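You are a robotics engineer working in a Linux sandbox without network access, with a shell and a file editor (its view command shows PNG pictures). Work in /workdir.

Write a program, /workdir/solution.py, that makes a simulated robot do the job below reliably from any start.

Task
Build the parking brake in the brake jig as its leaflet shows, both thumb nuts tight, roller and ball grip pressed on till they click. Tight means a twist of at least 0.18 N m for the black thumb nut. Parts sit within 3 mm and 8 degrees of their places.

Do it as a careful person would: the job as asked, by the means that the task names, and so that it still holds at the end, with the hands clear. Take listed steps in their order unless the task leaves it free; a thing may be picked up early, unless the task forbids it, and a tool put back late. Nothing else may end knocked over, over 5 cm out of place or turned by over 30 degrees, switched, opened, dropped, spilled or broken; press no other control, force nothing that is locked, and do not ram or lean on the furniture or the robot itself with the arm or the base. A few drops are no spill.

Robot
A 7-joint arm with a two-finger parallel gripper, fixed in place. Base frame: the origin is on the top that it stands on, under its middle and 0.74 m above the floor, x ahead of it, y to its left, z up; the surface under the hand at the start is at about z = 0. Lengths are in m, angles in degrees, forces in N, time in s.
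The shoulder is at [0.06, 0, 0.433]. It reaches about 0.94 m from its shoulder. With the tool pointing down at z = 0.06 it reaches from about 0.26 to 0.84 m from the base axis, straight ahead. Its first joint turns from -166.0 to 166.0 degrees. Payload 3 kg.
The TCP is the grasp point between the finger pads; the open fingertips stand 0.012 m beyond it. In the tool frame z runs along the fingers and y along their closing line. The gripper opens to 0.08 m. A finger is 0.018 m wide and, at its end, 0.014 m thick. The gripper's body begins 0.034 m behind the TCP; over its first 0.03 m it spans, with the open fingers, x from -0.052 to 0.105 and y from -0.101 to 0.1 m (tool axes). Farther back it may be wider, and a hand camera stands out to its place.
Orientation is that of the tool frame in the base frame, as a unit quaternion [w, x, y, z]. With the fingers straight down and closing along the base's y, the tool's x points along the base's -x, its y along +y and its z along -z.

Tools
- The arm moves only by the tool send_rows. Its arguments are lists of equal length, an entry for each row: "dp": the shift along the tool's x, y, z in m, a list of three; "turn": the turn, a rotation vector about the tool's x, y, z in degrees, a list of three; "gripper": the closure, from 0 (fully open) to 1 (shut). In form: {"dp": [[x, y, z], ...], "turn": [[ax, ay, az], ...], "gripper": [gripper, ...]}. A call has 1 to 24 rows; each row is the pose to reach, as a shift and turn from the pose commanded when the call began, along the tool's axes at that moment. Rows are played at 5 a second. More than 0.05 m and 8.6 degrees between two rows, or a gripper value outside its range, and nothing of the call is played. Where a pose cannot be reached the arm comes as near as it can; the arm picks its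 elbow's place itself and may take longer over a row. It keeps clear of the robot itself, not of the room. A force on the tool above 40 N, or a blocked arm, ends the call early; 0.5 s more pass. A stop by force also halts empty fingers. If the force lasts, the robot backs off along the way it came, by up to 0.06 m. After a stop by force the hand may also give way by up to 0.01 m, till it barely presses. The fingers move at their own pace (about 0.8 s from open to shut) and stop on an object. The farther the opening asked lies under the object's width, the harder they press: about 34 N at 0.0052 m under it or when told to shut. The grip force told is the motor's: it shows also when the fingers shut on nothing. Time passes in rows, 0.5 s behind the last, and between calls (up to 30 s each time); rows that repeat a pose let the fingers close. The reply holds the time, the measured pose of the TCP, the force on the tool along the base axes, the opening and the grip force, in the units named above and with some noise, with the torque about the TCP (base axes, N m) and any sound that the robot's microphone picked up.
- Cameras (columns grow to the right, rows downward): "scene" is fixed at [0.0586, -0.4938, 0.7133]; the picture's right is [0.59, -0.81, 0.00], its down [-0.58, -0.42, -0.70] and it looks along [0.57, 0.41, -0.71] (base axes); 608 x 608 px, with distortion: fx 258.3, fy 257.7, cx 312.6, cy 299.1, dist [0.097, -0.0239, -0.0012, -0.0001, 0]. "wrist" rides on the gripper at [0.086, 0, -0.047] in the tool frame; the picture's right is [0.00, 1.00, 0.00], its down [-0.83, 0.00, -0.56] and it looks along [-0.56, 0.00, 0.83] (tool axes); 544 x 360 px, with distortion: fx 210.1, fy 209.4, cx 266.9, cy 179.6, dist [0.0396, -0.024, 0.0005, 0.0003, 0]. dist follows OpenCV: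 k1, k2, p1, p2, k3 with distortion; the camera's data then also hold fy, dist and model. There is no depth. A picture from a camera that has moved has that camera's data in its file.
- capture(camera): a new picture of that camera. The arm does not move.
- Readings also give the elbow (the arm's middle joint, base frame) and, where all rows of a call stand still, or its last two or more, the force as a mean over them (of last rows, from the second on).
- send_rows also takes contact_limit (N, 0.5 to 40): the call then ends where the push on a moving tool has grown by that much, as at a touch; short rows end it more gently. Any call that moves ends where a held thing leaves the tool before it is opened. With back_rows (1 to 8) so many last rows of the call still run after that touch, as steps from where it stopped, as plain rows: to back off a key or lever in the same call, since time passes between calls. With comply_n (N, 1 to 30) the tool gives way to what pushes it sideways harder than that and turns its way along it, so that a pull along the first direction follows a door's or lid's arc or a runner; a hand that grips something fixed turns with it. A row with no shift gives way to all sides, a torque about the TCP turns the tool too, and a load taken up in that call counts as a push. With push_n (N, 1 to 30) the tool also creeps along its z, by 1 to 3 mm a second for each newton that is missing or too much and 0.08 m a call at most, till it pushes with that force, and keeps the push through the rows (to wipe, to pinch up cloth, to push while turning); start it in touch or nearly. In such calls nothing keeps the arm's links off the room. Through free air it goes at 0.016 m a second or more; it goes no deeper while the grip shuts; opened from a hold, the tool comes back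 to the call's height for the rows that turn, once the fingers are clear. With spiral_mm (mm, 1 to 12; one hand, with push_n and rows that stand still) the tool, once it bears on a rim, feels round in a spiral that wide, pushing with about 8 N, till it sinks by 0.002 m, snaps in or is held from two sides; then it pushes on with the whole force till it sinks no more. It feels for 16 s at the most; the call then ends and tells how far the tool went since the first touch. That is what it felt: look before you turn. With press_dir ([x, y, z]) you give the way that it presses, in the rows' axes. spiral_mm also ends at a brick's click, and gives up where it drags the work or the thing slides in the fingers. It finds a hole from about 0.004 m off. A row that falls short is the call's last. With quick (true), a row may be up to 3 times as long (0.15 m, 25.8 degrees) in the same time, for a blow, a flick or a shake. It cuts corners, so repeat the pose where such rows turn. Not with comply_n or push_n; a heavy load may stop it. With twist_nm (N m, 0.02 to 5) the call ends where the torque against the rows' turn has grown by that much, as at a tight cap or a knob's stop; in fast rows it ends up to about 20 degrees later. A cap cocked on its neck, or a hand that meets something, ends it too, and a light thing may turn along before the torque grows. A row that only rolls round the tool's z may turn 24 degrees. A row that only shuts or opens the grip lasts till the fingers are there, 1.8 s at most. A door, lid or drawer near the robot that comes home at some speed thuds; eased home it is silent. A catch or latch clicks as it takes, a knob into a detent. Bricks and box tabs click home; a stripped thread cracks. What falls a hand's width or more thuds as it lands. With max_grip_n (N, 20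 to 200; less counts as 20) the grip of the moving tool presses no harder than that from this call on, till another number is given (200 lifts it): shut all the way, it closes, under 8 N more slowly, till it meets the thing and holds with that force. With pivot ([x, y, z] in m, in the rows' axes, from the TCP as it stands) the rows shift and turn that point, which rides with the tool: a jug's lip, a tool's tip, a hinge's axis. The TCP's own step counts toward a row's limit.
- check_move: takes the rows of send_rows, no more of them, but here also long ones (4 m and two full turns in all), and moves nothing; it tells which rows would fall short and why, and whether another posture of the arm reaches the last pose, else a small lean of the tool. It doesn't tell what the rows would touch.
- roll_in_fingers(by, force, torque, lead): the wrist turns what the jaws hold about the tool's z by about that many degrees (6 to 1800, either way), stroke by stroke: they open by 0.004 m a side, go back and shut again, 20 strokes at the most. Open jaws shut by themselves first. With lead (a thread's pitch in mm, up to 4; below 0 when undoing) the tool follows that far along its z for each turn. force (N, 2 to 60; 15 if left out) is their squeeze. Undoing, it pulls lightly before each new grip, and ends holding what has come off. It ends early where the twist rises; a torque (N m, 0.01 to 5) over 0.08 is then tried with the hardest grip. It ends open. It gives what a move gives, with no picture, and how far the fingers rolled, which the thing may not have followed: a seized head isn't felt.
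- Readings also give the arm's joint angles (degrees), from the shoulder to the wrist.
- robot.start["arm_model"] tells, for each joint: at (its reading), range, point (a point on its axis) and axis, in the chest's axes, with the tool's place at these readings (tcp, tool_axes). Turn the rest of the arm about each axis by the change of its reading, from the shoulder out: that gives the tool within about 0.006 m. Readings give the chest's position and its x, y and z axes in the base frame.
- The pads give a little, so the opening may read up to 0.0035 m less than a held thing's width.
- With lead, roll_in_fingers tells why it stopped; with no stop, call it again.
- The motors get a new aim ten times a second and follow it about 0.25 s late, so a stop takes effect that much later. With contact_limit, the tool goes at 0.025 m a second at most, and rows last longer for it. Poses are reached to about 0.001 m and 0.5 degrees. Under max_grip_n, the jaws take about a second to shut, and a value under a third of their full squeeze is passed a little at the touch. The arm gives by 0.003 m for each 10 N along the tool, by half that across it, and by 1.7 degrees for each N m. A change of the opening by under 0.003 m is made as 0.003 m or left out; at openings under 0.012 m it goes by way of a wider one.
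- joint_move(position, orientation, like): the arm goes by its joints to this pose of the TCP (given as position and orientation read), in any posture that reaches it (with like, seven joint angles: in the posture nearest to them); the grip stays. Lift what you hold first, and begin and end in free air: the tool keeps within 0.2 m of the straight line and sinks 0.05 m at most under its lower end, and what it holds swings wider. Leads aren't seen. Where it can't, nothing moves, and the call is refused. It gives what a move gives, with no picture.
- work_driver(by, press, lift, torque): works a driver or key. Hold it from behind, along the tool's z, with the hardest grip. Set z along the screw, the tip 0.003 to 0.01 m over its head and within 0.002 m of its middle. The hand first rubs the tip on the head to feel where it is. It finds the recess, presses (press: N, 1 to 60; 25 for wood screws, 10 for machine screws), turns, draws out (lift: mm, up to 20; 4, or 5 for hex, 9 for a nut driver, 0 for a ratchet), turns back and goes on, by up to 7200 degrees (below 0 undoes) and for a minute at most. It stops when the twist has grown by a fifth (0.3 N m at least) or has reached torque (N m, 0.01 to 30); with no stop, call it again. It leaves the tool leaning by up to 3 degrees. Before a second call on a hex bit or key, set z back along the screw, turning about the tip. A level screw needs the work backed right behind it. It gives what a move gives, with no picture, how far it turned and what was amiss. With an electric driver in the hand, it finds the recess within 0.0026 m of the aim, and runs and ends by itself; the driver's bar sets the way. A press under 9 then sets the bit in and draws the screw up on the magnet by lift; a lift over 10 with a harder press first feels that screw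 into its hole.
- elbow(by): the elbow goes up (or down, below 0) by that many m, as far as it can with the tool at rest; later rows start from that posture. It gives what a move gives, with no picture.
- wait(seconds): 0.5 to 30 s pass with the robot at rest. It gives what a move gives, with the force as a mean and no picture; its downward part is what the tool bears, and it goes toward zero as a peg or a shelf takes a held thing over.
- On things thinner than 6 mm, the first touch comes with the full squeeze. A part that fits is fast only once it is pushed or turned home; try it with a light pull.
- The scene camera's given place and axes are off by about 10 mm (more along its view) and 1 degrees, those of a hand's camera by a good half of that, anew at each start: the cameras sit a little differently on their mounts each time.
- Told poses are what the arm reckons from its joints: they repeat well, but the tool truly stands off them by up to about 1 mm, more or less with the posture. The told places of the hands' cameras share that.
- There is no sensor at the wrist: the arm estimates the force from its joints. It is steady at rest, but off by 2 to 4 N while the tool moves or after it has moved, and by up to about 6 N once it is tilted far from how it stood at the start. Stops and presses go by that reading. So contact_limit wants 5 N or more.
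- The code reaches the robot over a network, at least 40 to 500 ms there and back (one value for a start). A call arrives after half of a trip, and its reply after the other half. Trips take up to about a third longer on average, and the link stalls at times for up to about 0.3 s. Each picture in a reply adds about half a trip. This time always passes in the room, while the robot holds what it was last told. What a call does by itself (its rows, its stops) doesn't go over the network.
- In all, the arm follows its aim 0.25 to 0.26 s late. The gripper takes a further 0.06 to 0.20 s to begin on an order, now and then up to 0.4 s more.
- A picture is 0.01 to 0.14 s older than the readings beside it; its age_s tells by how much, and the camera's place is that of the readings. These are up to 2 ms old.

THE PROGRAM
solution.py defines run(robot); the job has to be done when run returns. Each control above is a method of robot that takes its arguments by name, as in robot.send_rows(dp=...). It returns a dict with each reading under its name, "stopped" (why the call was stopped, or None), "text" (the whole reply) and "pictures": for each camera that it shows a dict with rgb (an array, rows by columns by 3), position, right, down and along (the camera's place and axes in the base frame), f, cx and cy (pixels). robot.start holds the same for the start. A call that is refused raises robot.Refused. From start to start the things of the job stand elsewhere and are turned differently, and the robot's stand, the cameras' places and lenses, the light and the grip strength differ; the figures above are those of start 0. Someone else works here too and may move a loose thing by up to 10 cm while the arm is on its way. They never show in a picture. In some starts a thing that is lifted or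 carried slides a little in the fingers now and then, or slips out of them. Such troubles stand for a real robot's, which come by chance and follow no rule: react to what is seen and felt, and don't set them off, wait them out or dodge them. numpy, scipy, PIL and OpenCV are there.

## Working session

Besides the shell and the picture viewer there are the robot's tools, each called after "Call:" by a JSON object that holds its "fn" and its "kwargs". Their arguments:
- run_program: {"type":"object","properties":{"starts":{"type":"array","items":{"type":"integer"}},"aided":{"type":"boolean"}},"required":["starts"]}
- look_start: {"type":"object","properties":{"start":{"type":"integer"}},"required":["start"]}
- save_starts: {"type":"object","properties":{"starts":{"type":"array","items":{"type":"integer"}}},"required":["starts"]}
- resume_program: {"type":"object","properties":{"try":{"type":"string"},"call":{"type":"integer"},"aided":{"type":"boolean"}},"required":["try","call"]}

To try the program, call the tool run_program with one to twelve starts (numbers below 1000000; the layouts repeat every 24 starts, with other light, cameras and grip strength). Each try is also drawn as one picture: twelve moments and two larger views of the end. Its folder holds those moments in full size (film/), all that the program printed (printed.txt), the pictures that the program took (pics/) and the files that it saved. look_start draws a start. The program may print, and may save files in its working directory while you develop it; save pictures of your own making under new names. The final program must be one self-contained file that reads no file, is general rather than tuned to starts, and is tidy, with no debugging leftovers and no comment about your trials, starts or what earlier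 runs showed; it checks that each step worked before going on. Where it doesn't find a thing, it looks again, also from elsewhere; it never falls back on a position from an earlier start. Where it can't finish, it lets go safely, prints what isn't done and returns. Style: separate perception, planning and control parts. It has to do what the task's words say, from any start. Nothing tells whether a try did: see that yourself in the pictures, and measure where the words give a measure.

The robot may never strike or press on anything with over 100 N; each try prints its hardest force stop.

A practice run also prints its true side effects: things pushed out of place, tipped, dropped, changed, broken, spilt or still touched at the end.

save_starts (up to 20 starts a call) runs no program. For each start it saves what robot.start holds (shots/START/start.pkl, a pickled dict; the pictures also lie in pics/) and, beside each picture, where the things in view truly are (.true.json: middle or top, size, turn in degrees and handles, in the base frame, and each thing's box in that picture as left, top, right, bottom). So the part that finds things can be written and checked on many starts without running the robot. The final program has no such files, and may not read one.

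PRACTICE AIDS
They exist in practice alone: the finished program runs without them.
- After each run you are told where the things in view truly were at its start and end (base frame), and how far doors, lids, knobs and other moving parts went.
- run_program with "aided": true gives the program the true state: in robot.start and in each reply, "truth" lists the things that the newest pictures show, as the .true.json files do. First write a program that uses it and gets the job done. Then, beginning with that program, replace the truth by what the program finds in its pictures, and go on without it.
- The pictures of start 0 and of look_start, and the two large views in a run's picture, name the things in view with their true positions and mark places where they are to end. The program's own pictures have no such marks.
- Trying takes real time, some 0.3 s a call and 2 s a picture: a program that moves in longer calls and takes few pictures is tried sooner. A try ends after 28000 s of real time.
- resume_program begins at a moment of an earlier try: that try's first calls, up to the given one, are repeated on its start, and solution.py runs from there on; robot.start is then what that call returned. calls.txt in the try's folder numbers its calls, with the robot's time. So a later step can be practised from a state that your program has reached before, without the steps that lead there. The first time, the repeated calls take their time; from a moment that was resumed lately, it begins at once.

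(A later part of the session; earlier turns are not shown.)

```bash
cd /workdir && cat src/c2_search.py src/c3_world.py src/d1_kinematics.py
```

```text
# ======================================================================================================================
# Perception: finding things
# ======================================================================================================================

FLAT_SLACK = (0.01, 0.01, 1e-6, 1e-6, 1e-6, 0.1)


class Search:
    """Looks for things by their colour in several views at once. What is known already is blanked out."""

    def __init__(self, views, known=()):
        self.views, self.known, self.random = views, [], np.random.default_rng(1)
        self.masks, self.logs = [np.ones(view.rgb.shape[:2], np.uint8) for view in views], {}
        for view, mask in zip(views, self.masks):
            self._blank(view, mask, view.hand)
        for body, frame in known:
            self.exclude(body, frame)

    @staticmethod
    def _blank(view, mask, things):
        for body, frame in things:
            for solid in body.solids:
                if solid.material in ('wood', 'green') and solid.radius > 0.1:
                    continue
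                corners = apply(frame, solid.corners)
                if solid.radius > 0.1:
                    corners = np.vstack([corners + share * (other - corners) for other in corners[::2]
                                         for share in (0, 0.25, 0.5, 0.75)])
                corners = corners[(corners - view.eye) @ view.pose[:3, 2] > 0.02]
                if len(corners) > 2:
                    hull = cv2.convexHull(np.round(view.project(corners)[0]).astype(np.int32))
                    cv2.fillConvexPoly(mask, hull, 0)
                    cv2.polylines(mask, [hull], True, 0, 2)

    def exclude(self, body, frame):
        self.known.append((body, frame))
        for view, mask in zip(self.views, self.masks):
            self._blank(view, mask, [(body, frame)])

    def nearest_views(self, point, count):
        """Indices of the closest views that show the point."""
        showing = [k for k, view in enumerate(self.views) if view.sees(point[None])[0]]
        return sorted(showing, key=lambda k: np.linalg.norm(self.views[k].eye - point))[:count]

    def evidence(self, material, points, chosen):
        """From 0 to 1: how well the views agree that the points lie in something of this material."""
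        total, count = np.zeros(points.shape[:-1], np.float32), np.zeros(points.shape[:-1], np.float32)
        for k in chosen:
            if (k, material) not in self.logs:
                self.logs[k, material] = np.log(0.1 + 0.9 * self.views[k].likeness(material))
            pixels, shown = self.views[k].project(points)
            shown = shown * sample(self.masks[k], pixels)
            total += shown * sample(self.logs[k, material], pixels)
            count += shown
        return np.exp(total / np.maximum(count, 1)) * (count >= min(2, len(chosen)))

    def seeds(self, kind, frame, xs, ys, count):
        """The likeliest places of a part in a region of the frame's plane."""
        cell = max(2 * MM, np.sqrt(np.ptp(xs) * np.ptp(ys) / 40000))
        grid = np.stack(np.meshgrid(np.arange(*xs, cell), np.arange(*ys, cell)), -1)
        points = np.stack([apply(frame, np.dstack([grid, np.full(grid.shape[:2], z * MM)])) for z in (4, 12, 20, 28)])
        levels = self.evidence(kind.material, points.reshape(-1, grid.shape[1], 3), range(len(self.views))) ** 2
        size, seeds = min(kind.body.radius / 2.2, 0.014) / cell, []
        levels = np.stack([cv2.GaussianBlur(level, (0, 0), size) for level in levels.reshape(points.shape[:3])])
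        while len(seeds) < count and levels.max() > 0.12:
            seeds.append(points[np.unravel_index(levels.argmax(), levels.shape)])
            levels[:, np.linalg.norm(points[0, ..., :2] - seeds[-1][:2], axis=2) < 0.6 * kind.body.radius + 0.006] = 0
        return seeds

    def climb(self, kind, centres, rotations, spread, chosen, rounds=6, keep=24):
        """Better and better poses, bred from the best of those given; the best distinct ones with their scores."""
        probes, spread = np.vstack([kind.inside, kind.outside]) - kind.body.centre, np.array(spread)
        weights = np.r_[np.full(len(kind.inside), 1 / len(kind.inside)), np.full(len(kind.outside), -1 / len(kind.outside))]
        marks = np.eye(3)[2:] if kind.round else np.eye(3)[::2]
        for count in range(rounds):
            points = centres[:, None] + probes @ rotations.transpose(0, 2, 1)
            scores = self.evidence(kind.material, points, chosen) @ weights
            traits = np.c_[centres / 0.01, (marks @ rotations.transpose(0, 2, 1)).reshape(len(scores), -1) / 0.5]
            best, rest = [], np.argsort(-scores)
            while len(rest) and len(best) < max(4, keep * 0.7 ** count):
                best.append(rest[0])
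                rest = rest[np.linalg.norm(traits[rest] - traits[rest[0]], axis=1) > 1]
            if count == rounds - 1:
                return [(scores[k], pose(centres[k] - rotations[k] @ kind.body.centre, rotations[k])) for k in best]
            parents = np.resize(best, 300)
            steps = self.random.normal(size=(300, 6)) * spread * 0.72 ** count
            steps[:len(best)] = 0
            centres = centres[parents] + steps[:, :3]
            rotations = Rotation.from_rotvec(steps[:, 3:]).as_matrix() @ rotations[parents]

    def find_flat(self, kind, frame, xs, ys, yaws, tries=3000):
        """A thing that stands level in a region of the frame's plane, with its score."""
        x, y, yaw = self.random.uniform(*np.transpose([xs, ys, yaws]), (tries, 3)).T
        rotations = frame[:3, :3] @ Rotation.from_rotvec(np.outer(yaw, EZ), degrees=True).as_matrix()
        centres = apply(frame, np.c_[x, y, 0 * x]) + rotations @ kind.body.centre
        return self.climb(kind, centres, rotations, (0.012, 0.012, 0, 0, 0, 0.08), range(len(self.views)), 8)[0]

    def poses_at(self, kind, seed):
        """Poses of a part round the seed, fitted to the pictures' edges, each with its worth."""
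        chosen, tries = self.nearest_views(seed, 5), 600
        spins = Rotation.from_rotvec(np.outer(self.random.uniform(0, 2 * np.pi, tries), EZ))
        leans = self.random.normal(size=(tries, 3)) * np.where(np.arange(tries) % 3, 0.12, 1.2)[:, None]
        rotations = (spins * Rotation.from_rotvec(leans)).as_matrix() @ kind.rest
        starts = kind.inside[self.random.integers(len(kind.inside), size=tries)] - kind.body.centre
        centres = seed - 0.7 * np.einsum('nij,nj->ni', rotations, starts)
        spread = (0.004,) * 3 + (min(0.3, 0.005 / kind.body.radius + 0.06),) * 3
        found = self.climb(kind, centres, rotations, spread, chosen)
        views = [self.views[k] for k in chosen[:4]]
        return [self.settle(kind, frame, views) for score, frame in found if score > max(0.15, 0.75 * found[0][0])]

    def settle(self, kind, frame, views, reaches=(2, 1.5, 1, 1)):
        """The pose fitted to the edges, and its worth: mostly the agreement, a little its being a usual pose."""
        others = [(body, at) for body, at in self.known
                  if np.linalg.norm(apply(at, body.centre) - frame[:3, 3]) < body.radius + 0.1]
        frame = fit_pose(kind.body, frame, views, others, reaches=reaches, most=150)
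        share, shown = agreement(kind.body, frame, views, others, most=150)
        lean = abs(angle_between(frame[:3, 2], EZ) - angle_between(kind.rest[:, 2], EZ))
        sunk = -apply(frame, kind.body.corners)[:, 2].min()
        return share * min(1, shown) * (1 - 0.15 * ramp(lean, 10, 60)) * ramp(sunk, 8 * MM, 2 * MM), frame

    def find_part(self, kind, frame, xs, ys, seeds=4):
        """Poses of such parts in a region of the frame's plane, each with its worth, best first."""
        found = [hit for seed in self.seeds(kind, frame, xs, ys, seeds) for hit in self.poses_at(kind, seed)]
        return sorted(found, key=lambda hit: -hit[0])


class Thing:
    """One thing in the scene, as last seen. Its pose is None while it is lost."""

    def __init__(self, name):
        self.kind, self.pose, self.built, self.open_end_known = KINDS[name], None, False, False

    @property
    def body(self):
        return self.kind.body

    @property
    def centre(self):
        return apply(self.pose, self.body.centre)


class World:
    """What is known of the scene."""
    PART_NAMES = ('link', 'cover', 'collar', 'collar', 'lever', 'ball grip', 'bush', 'bush', 'mount', 'roller',
                  'thumb nut', 'thumb nut', 'shoe arm')

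    def __init__(self):
        self.jig, self.leaflet = Thing('jig'), Thing('leaflet')
        self.boards = [Thing('first board'), Thing('second board')]
        self.parts = [Thing(name) for name in self.PART_NAMES]

    def shapes(self, without=()):
        """All known things as (body, pose)."""
        things = [self.jig, self.leaflet] + self.boards + self.parts
        shapes = [(thing.body, thing.pose) for thing in things if thing.pose is not None and thing not in without]
        return shapes + [(STAND, np.eye(4))] + ([] if self.jig.pose is None else [(FIXTURES, self.jig.pose)])

    def assembly(self):
        return [self.jig] + [part for part in self.parts if part.built]


# ======================================================================================================================
# Planning: the arm's kinematics
# ======================================================================================================================

class Kinematics:
    """The seven-joint arm. Joint angles are those of the readings."""
    LINKS = ((0, 0.0, 0), (0, 0, -90), (0, 0.316, 90), (0.0825, 0, 90), (-0.0825, 0.384, -90), (0, 0, 90),
             (0.088, 0, 90))
    SIGNS = np.array([1, 1, 1, -1, 1, -1, 1])
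    ZEROS = np.array([0, 0, 0, 0, 0, 180, 45])
    TOOL = flat_pose(0, 0, 0.2072, 135)
    POSTURE_WEIGHTS = np.array([0, 0, 1.0, 0, 0.7, 0, 0.02])
    # Spheres (link, x, y, z, radius) round the elbow, the forearm and the wrist.
    SPHERES = np.array([
        (3, 0, 0, 0.05, 0.06), (3, 0, 0, -0.05, 0.06), (3, -0.08, 0.08, 0, 0.06), (4, 0, 0, -0.23, 0.058),
        (4, 0, 0.045, -0.18, 0.045), (4, 0, 0.08, -0.12, 0.035), (4, 0, 0.085, -0.06, 0.038), (4, 0, 0.08, 0, 0.052),
        (4, 0, 0.03, 0, 0.052), (5, 0, 0, 0.005, 0.052), (5, 0.088, 0.04, 0, 0.048), (5, 0.088, -0.015, 0, 0.048),
        (6, 0, 0, 0.075, 0.046), (6, 0.035, 0.035, 0.083, 0.026), (6, 0.05, 0.05, 0.083, 0.022)])

    def __init__(self, start):
        model = start['arm_model']
        self.shoulder = np.array(start['chest position']) + model['point'][0]
        self.low, self.high = np.array(model['range']).T

    def frames(self, joints):
        """The frames of the seven links and of the tool, for one or many sets of joint angles."""
        angles = np.radians(np.asarray(joints) * self.SIGNS + self.ZEROS)
        frame, frames = pose(self.shoulder), []
        for k, (reach, rise, twist) in enumerate(self.LINKS):
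            spin = np.zeros(angles.shape[:-1] + (4, 4))
            spin[..., 0, 0] = spin[..., 1, 1] = np.cos(angles[..., k])
            spin[..., 1, 0] = np.sin(angles[..., k])
            spin[..., 0, 1] = -spin[..., 1, 0]
            spin[..., 2, 2], spin[..., 3, 3], spin[..., 2, 3] = 1, 1, rise
            c, s = np.cos(np.radians(twist)), np.sin(np.radians(twist))
            frame = frame @ np.array([[1, 0, 0, reach], [0, c, -s, 0], [0, s, c, 0], [0, 0, 0, 1]]) @ spin
            frames.append(frame)
        return np.stack(frames + [frame @ self.TOOL], -3)

    def tool(self, joints):
        return self.frames(joints)[..., 7, :, :]

    def spheres(self, joints):
        frames = self.frames(joints)[..., self.SPHERES[:, 0].astype(int), :, :]
        return np.einsum('...ij,...j->...i', frames[..., :3, :3], self.SPHERES[:, 1:4]) + frames[..., :3, 3]

    def margin(self, joints):
        return np.minimum(joints - self.low, self.high - joints).min(-1)

    def awkwardness(self, joints):
        """How far postures are from an upright elbow and a straight wrist, and how near to a joint's end."""
        room = np.minimum(joints - self.low, self.high - joints)
        return (np.sum(self.POSTURE_WEIGHTS * (joints / 60) ** 2, -1) + np.sum(np.maximum(0, 1 - room / 14) ** 2, -1)
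                + np.maximum(0, 1 - joints[..., 3] / 50) ** 2 * 4)

    def _first_guess(self, targets):
        offset = targets[:, :3, 3] - 0.15 * targets[:, :3, 2] - self.shoulder
        guess = np.tile([0.0, 25, 0, 120, 0, 35, 0], (len(targets), 1))
        guess[:, 0] = np.degrees(np.arctan2(offset[:, 1], offset[:, 0]))
        tools = self.tool(guess)
        rest = tools[:, :3, :3].transpose(0, 2, 1) @ targets[:, :3, :3]
        roll = np.degrees(np.arctan2(rest[:, 1, 0] - rest[:, 0, 1], rest[:, 0, 0] + rest[:, 1, 1]))
        middle = (self.low[6] + self.high[6]) / 2
        guess[:, 6] = np.clip((roll - middle + 180) % 360 - 180 + middle, self.low[6] + 5, self.high[6] - 5)
        return guess

    def solve(self, targets, near=None, rounds=45):
        """Joint angles for tool poses and whether they reach them; in an easy posture, or close to the one given."""
        targets = np.asarray(targets).reshape(-1, 4, 4)
        joints = self._first_guess(targets) if near is None else np.broadcast_to(near, (len(targets), 7)).copy()
        for count in range(rounds + 1):
            frames = self.frames(joints)
            tools = frames[:, 7]
            twist = Rotation.from_matrix(targets[:, :3, :3] @ tools[:, :3, :3].transpose(0, 2, 1)).as_rotvec()
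            error = np.c_[targets[:, :3, 3] - tools[:, :3, 3], 0.3 * twist]
            reached = np.linalg.norm(error, axis=1) < 0.2 * MM
            if count == rounds or (near is not None and reached.all()):
                return joints, reached
            axes = frames[:, :7, :3, 2] * self.SIGNS[:, None]
            jacobian = np.concatenate([np.cross(axes, tools[:, None, :3, 3] - frames[:, :7, :3, 3]), 0.3 * axes], 2)
            squeeze = np.maximum(0, self.low + 12 - joints) - np.maximum(0, joints - self.high + 12)
            wish = np.radians(0.4 * squeeze - (0.25 * self.POSTURE_WEIGHTS * joints if near is None else 0))
            wish *= count < rounds - 10
            error -= np.einsum('nji,nj->ni', jacobian, wish)
            normal = jacobian.transpose(0, 2, 1) @ jacobian + 2e-4 * np.eye(6)
            step = np.degrees(wish + (jacobian @ np.linalg.solve(normal, error[..., None]))[..., 0])
            step /= np.maximum(1, np.abs(step).max(1, keepdims=True) / 15)
            joints = np.clip(joints + step, self.low + 1.5, self.high - 1.5)
```

```bash
cd /workdir && cat src/d2_room.py src/e1_arm.py src/f1_eyes.py dev/e4.py dev/lib.py dev/fake.py dev/t1.py dev/mk.sh
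```

```text
# ======================================================================================================================
# Planning: room for the hand, and ways through it
# ======================================================================================================================

class Room:
    """How much room the hand, the arm and a held part have among some things (body, pose) and over the bench."""
    PALM_MARGIN, ARM_MARGIN, PLENTY = 3 * MM, 8 * MM, 0.03

    def __init__(self, things):
        self.things = things
        self.large = [(solid, inverse(frame)) for body, frame in things for solid in body.solids if solid.large]
        self.points = np.vstack([apply(frame, body.surface) for body, frame in things])
        self.tree = cKDTree(self.points)

    def from_large(self, points, near=0.06):
        """The distance of points from the bench and from the large solids."""
        room, flat = points[..., 2].copy(), points.reshape(-1, 3)
        middle = (flat.min(0) + flat.max(0)) / 2
        for solid, back in self.large:
            if solid.distance(apply(back, middle)) < np.linalg.norm(flat.max(0) - middle) + near:
                room = np.minimum(room, solid.distance(apply(back, points)))
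        return room

    def for_points(self, points):
        return np.minimum(self.from_large(points), self.tree.query(points, distance_upper_bound=0.12)[0])

    def for_hand(self, tools, gaps):
        gaps = np.broadcast_to(gaps, len(tools))
        batches = [self._for_hand(tools[k:k + 100], gaps[k:k + 100]) for k in range(0, len(tools), 100)]
        return np.concatenate(batches or [[]])

    def _for_hand(self, tools, gaps):
        axes, places = tools[:, :3, :3], tools[:, None, :3, 3]
        tips = FINGER.corners + gaps[:, None, None] / 2 * EY
        tips = np.concatenate([tips, tips * (1, -1, 1)], 1) @ axes.transpose(0, 2, 1) + places
        palms = PALM.corners @ axes.transpose(0, 2, 1) + places
        room = np.minimum(self.from_large(tips).min(1), self.from_large(palms).min(1) - self.PALM_MARGIN)
        corners = np.concatenate([tips, palms], 1).reshape(-1, 3)
        near = np.all((self.points > corners.min(0) - self.PLENTY) & (self.points < corners.max(0) + self.PLENTY), 1)
        return np.minimum(room, hand_distance((self.points[near] - places) @ axes, gaps, self.PALM_MARGIN))

    def for_arm(self, kinematics, joints):
        return (self.for_points(kinematics.spheres(joints)) - kinematics.SPHERES[:, 4]).min(-1) - self.ARM_MARGIN

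    def for_part(self, body, frames):
        points = body.surface[::1 + len(body.surface) // 150]
        return self.for_points(points @ frames[:, :3, :3].transpose(0, 2, 1) + frames[:, None, :3, 3]).min(1)


def hand_distance(points, gaps, palm_margin):
    """How near sets of points, each in the frame of its tool, come to the hand; up to Room.PLENTY."""
    room = np.full(len(points), Room.PLENTY)
    points = points.astype(np.float32)
    points[..., 1] = np.abs(points[..., 1])
    for body, shifts, margin in ((FINGER, gaps / 2, 0), (PALM, 0 * gaps, palm_margin)):
        for solid in body.solids:
            low, high = solid.corners.min(0) - Room.PLENTY, solid.corners.max(0) + Room.PLENTY
            rows, columns = np.nonzero((points[..., 2] > low[2]) & (points[..., 2] < high[2])
                                       & (points[..., 0] > low[0]) & (points[..., 0] < high[0])
                                       & (points[..., 1] < high[1] + shifts[:, None]))
            np.minimum.at(room, rows, solid.distance(points[rows, columns] - shifts[rows, None] * EY) - margin)
    return room


class Pilot:
    """Plans the arm's postures, its ways and its viewpoints."""
    TRAVEL_WEIGHTS = np.array([1.0, 1.0, 0.7, 0.7, 0.5, 0.5, 0.35]) / 90

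    def __init__(self, start):
        self.kinematics = Kinematics(start)

    def travel(self, a, b):
        return np.linalg.norm((a - b) * self.TRAVEL_WEIGHTS, axis=-1)

    def postures(self, room, tools):
        """Joint angles for tool poses, and their awkwardness; infinite where the arm can't get there."""
        if not len(tools):
            return np.zeros((0, 7)), np.zeros(0)
        joints, reached = self.kinematics.solve(tools)
        reached &= (room.for_arm(self.kinematics, joints) > 0) & (self.kinematics.margin(joints) > 4)
        return joints, np.where(reached, self.kinematics.awkwardness(joints), np.inf)

    def follow(self, room, joints, tools):
        """The posture after the tool has gone through these poses, or None if the arm can't follow."""
        for tool in tools:
            joints, reached = self.kinematics.solve(tool, joints)
            if not reached[0] or self.kinematics.margin(joints)[0] < 3 or room.for_arm(self.kinematics, joints)[0] < 0:
                return None
            joints = joints[0]
        return joints

    def leg_is_free(self, room, a, b, gap, load):
        """Whether the even turn of the joints from a to b keeps clear; it may be as tight as its ends are."""
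        shares = np.linspace(0, 1, 4 + int(np.abs(b - a).max() / 4))
        joints = a + shares[:, None] * (b - a)
        tools = self.kinematics.tool(joints)
        free = np.minimum(room.for_hand(tools, gap), room.for_arm(self.kinematics, joints))
        if load:
            free = np.minimum(free, room.for_part(load[0], tools @ load[1]))
        gone = np.cumsum(np.r_[0, np.linalg.norm(np.diff(tools[:, :3, 3], axis=0), axis=1)])
        wanted = np.minimum(free[0] + 0.1 * gone, free[-1] + 0.1 * (gone[-1] - gone)) - 1 * MM
        return np.all(free >= np.minimum(wanted, 0.018))

    def route(self, room, start, goal, gap, load=None):
        """Postures that lead from start to goal; load is a held body with its pose in the tool."""
        def raised(joints, rise):
            tool = self.kinematics.tool(joints)
            outward = tool[:3, 3] * (1, 1, 0) - self.kinematics.shoulder * (1, 1, 0)
            inward = np.clip(0.5 - np.linalg.norm(outward), -0.5 * rise, 0.5 * rise) * unit(outward)
            return self.kinematics.solve(shifted(tool, rise * EZ + inward), joints)[0][0]

        def ways():
            yield [goal]
            for rise in (0.04, 0.09, 0.16, 0.25):
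                yield [raised((start + goal) / 2, rise), goal]
                yield [raised(start, rise), raised(goal, rise), goal]
                yield [raised(start, rise), raised((start + goal) / 2, 1.3 * rise), raised(goal, rise), goal]

        for way in ways():
            if all(self.leg_is_free(room, a, b, gap, load) for a, b in zip([start] + way, way)):
                return way
        return None

    def viewpoints(self, room, target, distances, leans, gap):
        """Postures in which the camera looks at the target, leaning so far from the vertical: joints, eyes, costs."""
        aim = CAMERA[:3, :3] @ unit((0, -0.12, 1))
        choices = list(itertools.product(range(len(distances)), range(len(leans)), range(0, 360, 30)))
        axes = np.array([turn(EZ, yaw) @ DOWN @ turn(EY, 41 - leans[k]) for _, k, yaw in choices])
        eyes = target - np.array([distances[k] for k, _, _ in choices])[:, None] * (axes @ aim)
        tools = np.array([pose(eye - rotation @ CAMERA[:3, 3], rotation) for eye, rotation in zip(eyes, axes)])
        free = room.for_hand(tools, gap) > 0.018
        joints, costs = self.postures(room, tools[free])
        costs += np.array([0.6 * near + 0.35 * lean for near, lean, _ in choices])[free]
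        return joints[costs < np.inf], eyes[free][costs < np.inf], costs[costs < np.inf]


# ======================================================================================================================
# Control: the arm
# ======================================================================================================================

class Arm:
    """The robot's calls in terms of poses."""
    FULL_GAP = 0.08

    def __init__(self, robot):
        self.robot, self.reading, self.closure = robot, robot.start, 1 - robot.start['finger_gap'] / self.FULL_GAP

    @property
    def tool(self):
        w, x, y, z = self.reading['orientation']
        return pose(self.reading['position'], Rotation.from_quat([x, y, z, w]).as_matrix())

    @property
    def joints(self):
        return np.array(self.reading['joint angles'])

    @property
    def gap(self):
        return self.reading['finger_gap']

    @property
    def force(self):
        return np.array(self.reading['force'])

    def call(self, name, **arguments):
        try:
            self.reading = getattr(self.robot, name)(**arguments)
        except self.robot.Refused as refusal:
            raise Trouble(f'the robot refused a move ({refusal})') from refusal
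        return self.reading

    def picture(self):
        return self.robot.capture(camera='wrist')['pictures']['wrist']

    def rest(self, seconds=0.5):
        return self.call('wait', seconds=seconds)

    def rows(self, tools, **options):
        """Plays up to 24 poses of the tool; tells whether the call was stopped."""
        steps = inverse(self.tool) @ np.asarray(tools)
        return bool(self.call('send_rows', dp=steps[:, :3, 3].tolist(), turn=turn_vector(steps[:, :3, :3]).tolist(),
                              gripper=[self.closure] * len(steps), **options)['stopped'])

    def line(self, target, step=0.015, **options):
        """Moves the tool along a straight line, step by step; tells whether it was stopped on the way."""
        while True:
            start = self.tool
            distance, angle = apart(start, target)
            count = int(np.ceil(max(distance / step, angle / 5, 1)))
            if self.rows([blend(start, target, k / count) for k in range(1, min(count, 24) + 1)], **options):
                return True
            if count <= 24:
                return False
            if apart(self.tool, start)[0] < 6 * step and apart(self.tool, start)[1] < 30:
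                return True

    def set_gap(self, gap):
        self.closure = float(np.clip(1 - gap / self.FULL_GAP, 0, 1))
        self.rows([self.tool])

    def swing(self, tool, joints):
        x, y, z, w = Rotation.from_matrix(tool[:3, :3]).as_quat().tolist()
        if self.call('joint_move', position=tool[:3, 3].tolist(), orientation=[w, x, y, z], like=joints.tolist())['stopped']:
            raise Trouble('the arm was stopped on its way')


# ======================================================================================================================
# Control: moving about and looking
# ======================================================================================================================

class Station:
    """The robot at its bench: it moves about safely and keeps the world up to date from its pictures."""
    BENCH_XS, BENCH_YS = (-0.52, 0.47), (-0.4, 0.32)

    def __init__(self, robot):
        self.arm, self.pilot, self.world = Arm(robot), Pilot(robot.start), World()
        self.bench, self.mounting = None, np.eye(4)
        self.held, self.held_at = None, None

    def room(self, *without):
        return Room(self.world.shapes(without + (self.held,)))

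    def go(self, joints, room=None):
        """Takes the arm to a posture; tells whether there was a free way."""
        load = self.held and (self.held.body, self.held_at)
        way = self.pilot.route(room or self.room(), self.arm.joints, joints, self.arm.gap, load)
        for goal in way or ():
            start = self.arm.joints
            count = int(np.ceil(max(self.pilot.travel(start, goal) / 0.9, 1)))
            for posture in np.linspace(start, goal, count + 1)[1:]:
                self.arm.swing(self.pilot.kinematics.tool(posture), posture)
        return way is not None

    def view(self):
        self.arm.rest()
        picture = self.arm.picture()
        if self.bench is None:
            self.bench = bench_colour(picture['rgb'])
        view = View(picture, self.bench, self.mounting)
        view.hand = fingers(view.told @ inverse(CAMERA), self.arm.gap)
        return view

    def look(self, target, distances, leans, count=1, earlier=(), subject=None):
        """Up to count views of the target, from directions well apart; where there is a subject, it has to show."""
        room, views = self.room(), []
        joints, eyes, costs = self.pilot.viewpoints(room, target, distances, leans, self.arm.gap)
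        points = target[None] if subject is None else apply(subject.pose, subject.kind.inside[:20])
        for body, frame in self.world.shapes([subject] + (self.world.parts if subject is None else [])):
            for k, eye in enumerate(eyes):
                local = apply(inverse(frame), points), apply(inverse(frame), eye)
                if (subject or body in (STAND, FIXTURES, LEAFLET)) and body.may_block(*local):
                    costs[k] += 5 * body.blocks(*local).mean()
        while len(views) < count and np.any(costs < np.inf):
            alike = sum(np.maximum(0, 1 - np.linalg.norm(unit(eyes - target) - unit(view.eye - target), axis=1) / 0.9)
                        for view in [*earlier, *views])
            best = np.argmin(costs + 0.5 * self.pilot.travel(joints, self.arm.joints) + 5 * alike)
            costs[best] = np.inf
            if self.go(joints[best], room):
                views.append(self.view())
        return views

    def find_jig(self):
        """Finds the jig from high above, then measures it and the hand camera's seat from closer by."""
        world = self.world
        for bearing in (13, -25, 50, -60, 90):
            views = self.look(turn(EZ, bearing) @ (0.43, 0, 0), (0.52,), (7, 0, 15))
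            score, frame = Search(views).find_flat(world.jig.kind, flat_pose(0, 0, 0, bearing), (0.15, 0.75), (-0.5, 0.5),
                                                   (-180, 180), 25000) if views else (0, None)
            if score > 0.45:
                break
        else:
            raise Trouble('the jig was not found')
        world.jig.pose = frame
        world.leaflet.pose = frame @ flat_pose(-0.04, 0.17, 0)
        views += self.look(frame[:3, 3], (0.25, 0.3), (30, 40, 20), 4)
        views += self.look(frame[:3, 3], (0.22, 0.28), (5,), 2, views)
        world.jig.pose, self.mounting = calibrate(views, frame, self.mounting, (8, 6, 4, 3, 2, 2, 1.5, 1, 1, 1))
        return views

    def survey(self):
        """Views that cover the whole bench round the jig."""
        stops = [(x, y) for y, xs in ((0.13, (-0.36, -0.18, 0, 0.18, 0.36)), (-0.03, (0.36, 0.18, -0.18, -0.36)),
                                      (-0.19, (-0.3, -0.1, 0.1, 0.3))) for x in xs]
        return [view for x, y in stops
                for view in self.look(apply(self.world.jig.pose, (x, y, 0.01)), (0.27, 0.33), (5, 20, -10, 35))]

import pickle,time
def run(robot):
    t=time.process_time(); S=Station(robot); LOG=[]; pic=robot.capture
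    def picture():
        c=pic(camera='wrist'); LOG.append(dict(pic=c['pictures']['wrist'],truth=c.get('truth'),tool=S.arm.tool,q=S.arm.joints)); return c['pictures']['wrist']
    S.arm.picture=picture
    v=S.find_jig(); n=len(v); v+=S.survey()
    pickle.dump((S.world.jig.pose,S.mounting,S.bench,n,LOG),open('log.pkl','wb')); print(n,len(v),round(time.process_time()-t,1))
import sys,glob,pickle,time,os
sys.path[:0]=['/workdir/dev']
from util import *
_src=''.join(open(f).read() for f in sorted(glob.glob('/workdir/src/*.py')))
open('/workdir/dev/_all.py','w').write(_src)
from _all import *
np.set_printoptions(suppress=True,linewidth=170,precision=2)
def survey(s): return pickle.load(open(glob.glob(f'/workdir/runs/0[01][09]_start{s}/log.pkl')[0],'rb'))
def show(T): return f"{np.round(T[:3,3]*1000,2)} rv {np.round(turn_vector(T[:3,:3]),2)}"
COL=dict(bench=(70,100,140),wood=(200,170,110),green=(0,130,0),blue=(0,0,255),red=(255,0,0),orange=(255,130,0),black=(0,0,0),grey=(255,255,255))
def classmap(v):
    L=np.stack([v.likeness(m) for m in COL]+[np.full(v.rgb.shape[:2],.3)],2)
    return (L/L.sum(2,keepdims=True))**2@np.array(list(COL.values())+[(255,0,255)])/((L/L.sum(2,keepdims=True))**2).sum(2,keepdims=True)
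def draw(v,items,scale=4,margin=8,gain=1.5,crop=None,size=None,others=()):
    U=[]
    for body,T in items:
        idx,_=body.outline(apply(inverse(T),v.eye)); P=apply(T,body.edge_points[idx]); U.append(v.project(P)[0][v.sees(P,others)])
    U=np.vstack(U)
    if crop: x0,y0,x1,y1=crop
    elif not len(U): x0,y0,x1,y1=0,0,*v.rgb.shape[1::-1]
    else: x0,y0=np.maximum(U.min(0)-margin,0).astype(int); x1,y1=np.minimum(U.max(0)+margin,v.rgb.shape[1::-1]).astype(int)
    if size: scale=size/max(x1-x0,y1-y0)
    im=cv2.resize(bright(v.rgb[y0:y1,x0:x1],gain),None,fx=scale,fy=scale,interpolation=cv2.INTER_CUBIC); w=2 if scale>2.5 else 1
    for u in U:
        x,y=np.round((u-[x0,y0]+.5)*scale-.5-(w-1)/2).astype(int); im[max(y,0):max(y+w,0),max(x,0):max(x+w,0)]=(255,255,0)
    return im
def ray(v,u):
    K=np.array([[v.focal[0],0,v.centre[0]],[0,v.focal[1],v.centre[1]],[0,0,1]])
    x=cv2.undistortPoints(np.array([[u]],float),K,v.distortion)[0,0]
    return v.eye,v.pose[:3,:3]@unit([x[0],x[1],1])
def tri(obs):
    A=np.zeros((3,3));b=np.zeros(3)
    for v,u in obs:
        o,d=ray(v,u); M=np.eye(3)-np.outer(d,d); A+=M; b+=M@o
    return np.linalg.solve(A,b)
def onplane(v,u,J,axis,val):
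    o,d=ray(v,u); o=apply(inverse(J),o); d=d@J[:3,:3]; return (o+d*(val/1000-o[axis])/d[axis])*1000
def fit_dims(make,dims,groups,free,reaches=(2,1.5,1,1,1),dsig=1.5):
    """groups: [T,views,slack(,others)] one pose each"""
    d0=dict(dims); dims=dict(dims); nf=len(free); n=nf+6*len(groups); acc=np.zeros(n)
    L=np.diag(1/np.r_[[dsig]*nf,np.concatenate([g[2] for g in groups])]**2)
    for reach in reaches:
        so=make(dims); body=Body(so,surface_step=.05); D=[]
        for k in free:
            s2=make({**dims,k:dims[k]+0.02}); disp=np.zeros_like(body.edge_points)
            for j,(a,b) in enumerate(zip(so,s2)):
                sel=body.edge_solid==j
                if not sel.any() or (a.corners.shape==b.corners.shape and np.allclose(a.corners,b.corners,atol=1e-9)): continue
                N=body.edge_normals[sel]; P=body.edge_points[sel]; off=np.zeros((len(P),2))
                for f in (0,1):
                    pl=b.planes[(N[:,f]@b.planes[:,:3].T).argmax(1)]; off[:,f]=-((P*pl[:,:3]).sum(1)+pl[:,3])
                    pl=a.planes[(N[:,f]@a.planes[:,:3].T).argmax(1)]; off[:,f]+=((P*pl[:,:3]).sum(1)+pl[:,3])
                disp[sel]=np.einsum('nij,nj->ni',np.linalg.pinv(N),off)/0.02
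            D.append(disp)
        D=np.stack(D,1); from scipy.spatial import cKDTree; tree=cKDTree(body.edge_points); H=L.copy(); b=-L@acc
        for j,g in enumerate(groups):
            T=g[0]
            for v in g[1]:
                o=Outline(v,body,T,g[3] if len(g)>3 else (),2000)
                if not len(o.points): continue
                P,A,d,w,_=o.match(T,reach); J=np.zeros((len(P),n)); J[:,:nf]=np.einsum('nfi,ni->nf',D[tree.query(o.points)[1]],A@T[:3,:3])
                J[:,nf+6*j:nf+6*j+6]=motion_rates(P,A,T[:3,3]); H+=J.T@(J*w[:,None]); b+=J.T@(w*d)
        st=np.linalg.solve(H,b); acc+=st
        for k,x in zip(free,st): dims[k]+=x
        for j,g in enumerate(groups): g[0]=nudged(g[0],st[nf+6*j:nf+6*j+6],g[0][:3,3])
    print({k:round(float(dims[k]),2) for k in free})
    return dims,Body(make(dims),surface_step=.05)
TN={'mount':'studded brake mount','bush':'flanged bronze bush','lever':'long blue brake lever','shoe arm':'silver shoe arm','link':'orange toggle link','collar':'white nylon collar','cover':'grey brake cover','thumb nut':'black thumb nut','roller':'fluted shoe roller','ball grip':'red ball grip','first board':'first brake kitting board','second board':'second brake kitting board','leaflet':'brake leaflet'}
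def truth_of(L):
    d={}
    for l in L:
        for t in l['truth'] or []: d[t['name'],tuple(np.round(t['centre'],2))]=t
    return list(d.values())
def err(kind,T,truth):
    c=apply(T,kind.body.centre); ts=[t for t in truth if t['name']==TN[kind.name]]
    if not ts: return 999,0,0
    t=min(ts,key=lambda t:np.linalg.norm(c-t['centre'])); tilt=angle_between(T[:3,2],EZ)
    return np.linalg.norm(c-t['centre'])*1000,tilt,t['tilt']
"""kinematic stand-in for the robot (no pictures): catches crashes offline"""
from lib import *
class Fake:
    class Refused(Exception): pass
    def __init__(s,k):
        s.start=pickle.load(open(f'/workdir/shots/{k%24}/start.pkl','rb')); s.r=dict(s.start); s.K=Kinematics(s.start); s.n=0
    def _set(s,T,q):
        x,y,z,w=Rotation.from_matrix(T[:3,:3]).as_quat(); s.r={**s.r,'position':list(T[:3,3]),'orientation':[w,x,y,z],'joint angles':list(q)}; s.T=T; s.n+=1; return s.r
    def joint_move(s,position,orientation,like): return s._set(s.K.tool(np.array(like)),like)
    def wait(s,seconds): return s.r
    def capture(s,camera):
        C=s.T@CAMERA; return {'pictures':{'wrist':{**s.start['pictures']['wrist'],'position':C[:3,3],'right':C[:3,0],'down':C[:3,1],'along':C[:3,2]}}}
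from lib import *
cal=pickle.load(open('cal.pkl','rb')); out={}
for s in map(int,sys.argv[1:]):
    X,J,b=cal[s]; _,L=survey(s); vs=[View(l['pic'],b,X) for l in L]; tr=truth_of(L); t0=time.time(); msg=''
    for v in vs: v.hand=fingers(v.told@inverse(CAMERA),.08)
    top=View(L[0]['pic'],b); top.hand=vs[0].hand
    sc,J0=Search([top]).find_flat(KINDS['jig'],np.eye(4),(.15,.7),(-.35,.5),(-180,180),20000); d=apart(J0,J); msg+=f'jig {sc:.2f} {d[0]*1000:.0f} {d[1]:.0f} t{time.time()-t0:.1f}|'
    S=Search(vs,[(FIXTURES,J),(STAND,np.eye(4)),(JIG,J)]); W=[]
    for n,xs,ys,yw in (('leaflet',(-.2,.12),(.15,.36),(-15,15)),('first board',(-.38,-.15),(-.2,.15),(-45,45)),('second board',(.15,.34),(-.2,.15),(-45,45))):
        k=KINDS[n]; sc,T=S.find_flat(k,J,xs,ys,yw,1200); T=fit_pose(k.body,T,vs,S.known,FLAT_SLACK); S.exclude(k.body,T); e=err(k,T,tr)[0]; W.append((n,T))
        if e>6 or sc<.5: msg+=f' {n} {sc:.2f} e{e:.0f}|'
    msg+=f't{time.time()-t0:.1f}|'; lo=9
    for n in ('link','cover','collar','collar','lever','ball grip','bush','bush','mount','roller','thumb nut','thumb nut','shoe arm'):
        k=KINDS[n]; f=S.find_part(k,J,(-.5,.47),(-.38,.3))
        if not f: msg+=f' {n} NONE|'; continue
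        w,T=f[0]; e,t1,t2=err(k,T,tr); S.exclude(k.body,T); W.append((n,T)); lo=min(lo,w)
        if n in('link','cover','collar','roller'): t1=min(t1,180-t1)
        if e>3 or abs(t1-t2)>8 or w<.3: msg+=f' {n} w{w:.2f} e{e:.0f} tilt{t1:.0f}/{t2}|'
    print(s,msg,f'lo{lo:.2f} t{time.time()-t0:.1f}',flush=True); pickle.dump((J,W),open(f'w{s}.pkl','wb'))
#!/bin/bash
# mk.sh main.py : build solution.py from src + a dev main
cd /workdir; cat src/*.py "$@" > solution.py; python3 -c "import ast;ast.parse(open('solution.py').read())"
```

```bash
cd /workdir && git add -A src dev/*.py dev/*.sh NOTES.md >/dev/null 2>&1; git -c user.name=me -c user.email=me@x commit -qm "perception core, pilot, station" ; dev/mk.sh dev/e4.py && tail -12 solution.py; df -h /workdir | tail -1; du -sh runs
```

```text
                                      (-0.19, (-0.3, -0.1, 0.1, 0.3))) for x in xs]
        return [view for x, y in stops
                for view in self.look(apply(self.world.jig.pose, (x, y, 0.01)), (0.27, 0.33), (5, 20, -10, 35))]

import pickle,time
def run(robot):
    t=time.process_time(); S=Station(robot); LOG=[]; pic=robot.capture
    def picture():
        c=pic(camera='wrist'); LOG.append(dict(pic=c['pictures']['wrist'],truth=c.get('truth'),tool=S.arm.tool,q=S.arm.joints)); return c['pictures']['wrist']
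    S.arm.picture=picture
    v=S.find_jig(); n=len(v); v+=S.survey()
    pickle.dump((S.world.jig.pose,S.mounting,S.bench,n,LOG),open('log.pkl','wb')); print(n,len(v),round(time.process_time()-t,1))
/dev/vda        252G  1.8G   80G   3% /
401M	runsbash: git: command not found
```

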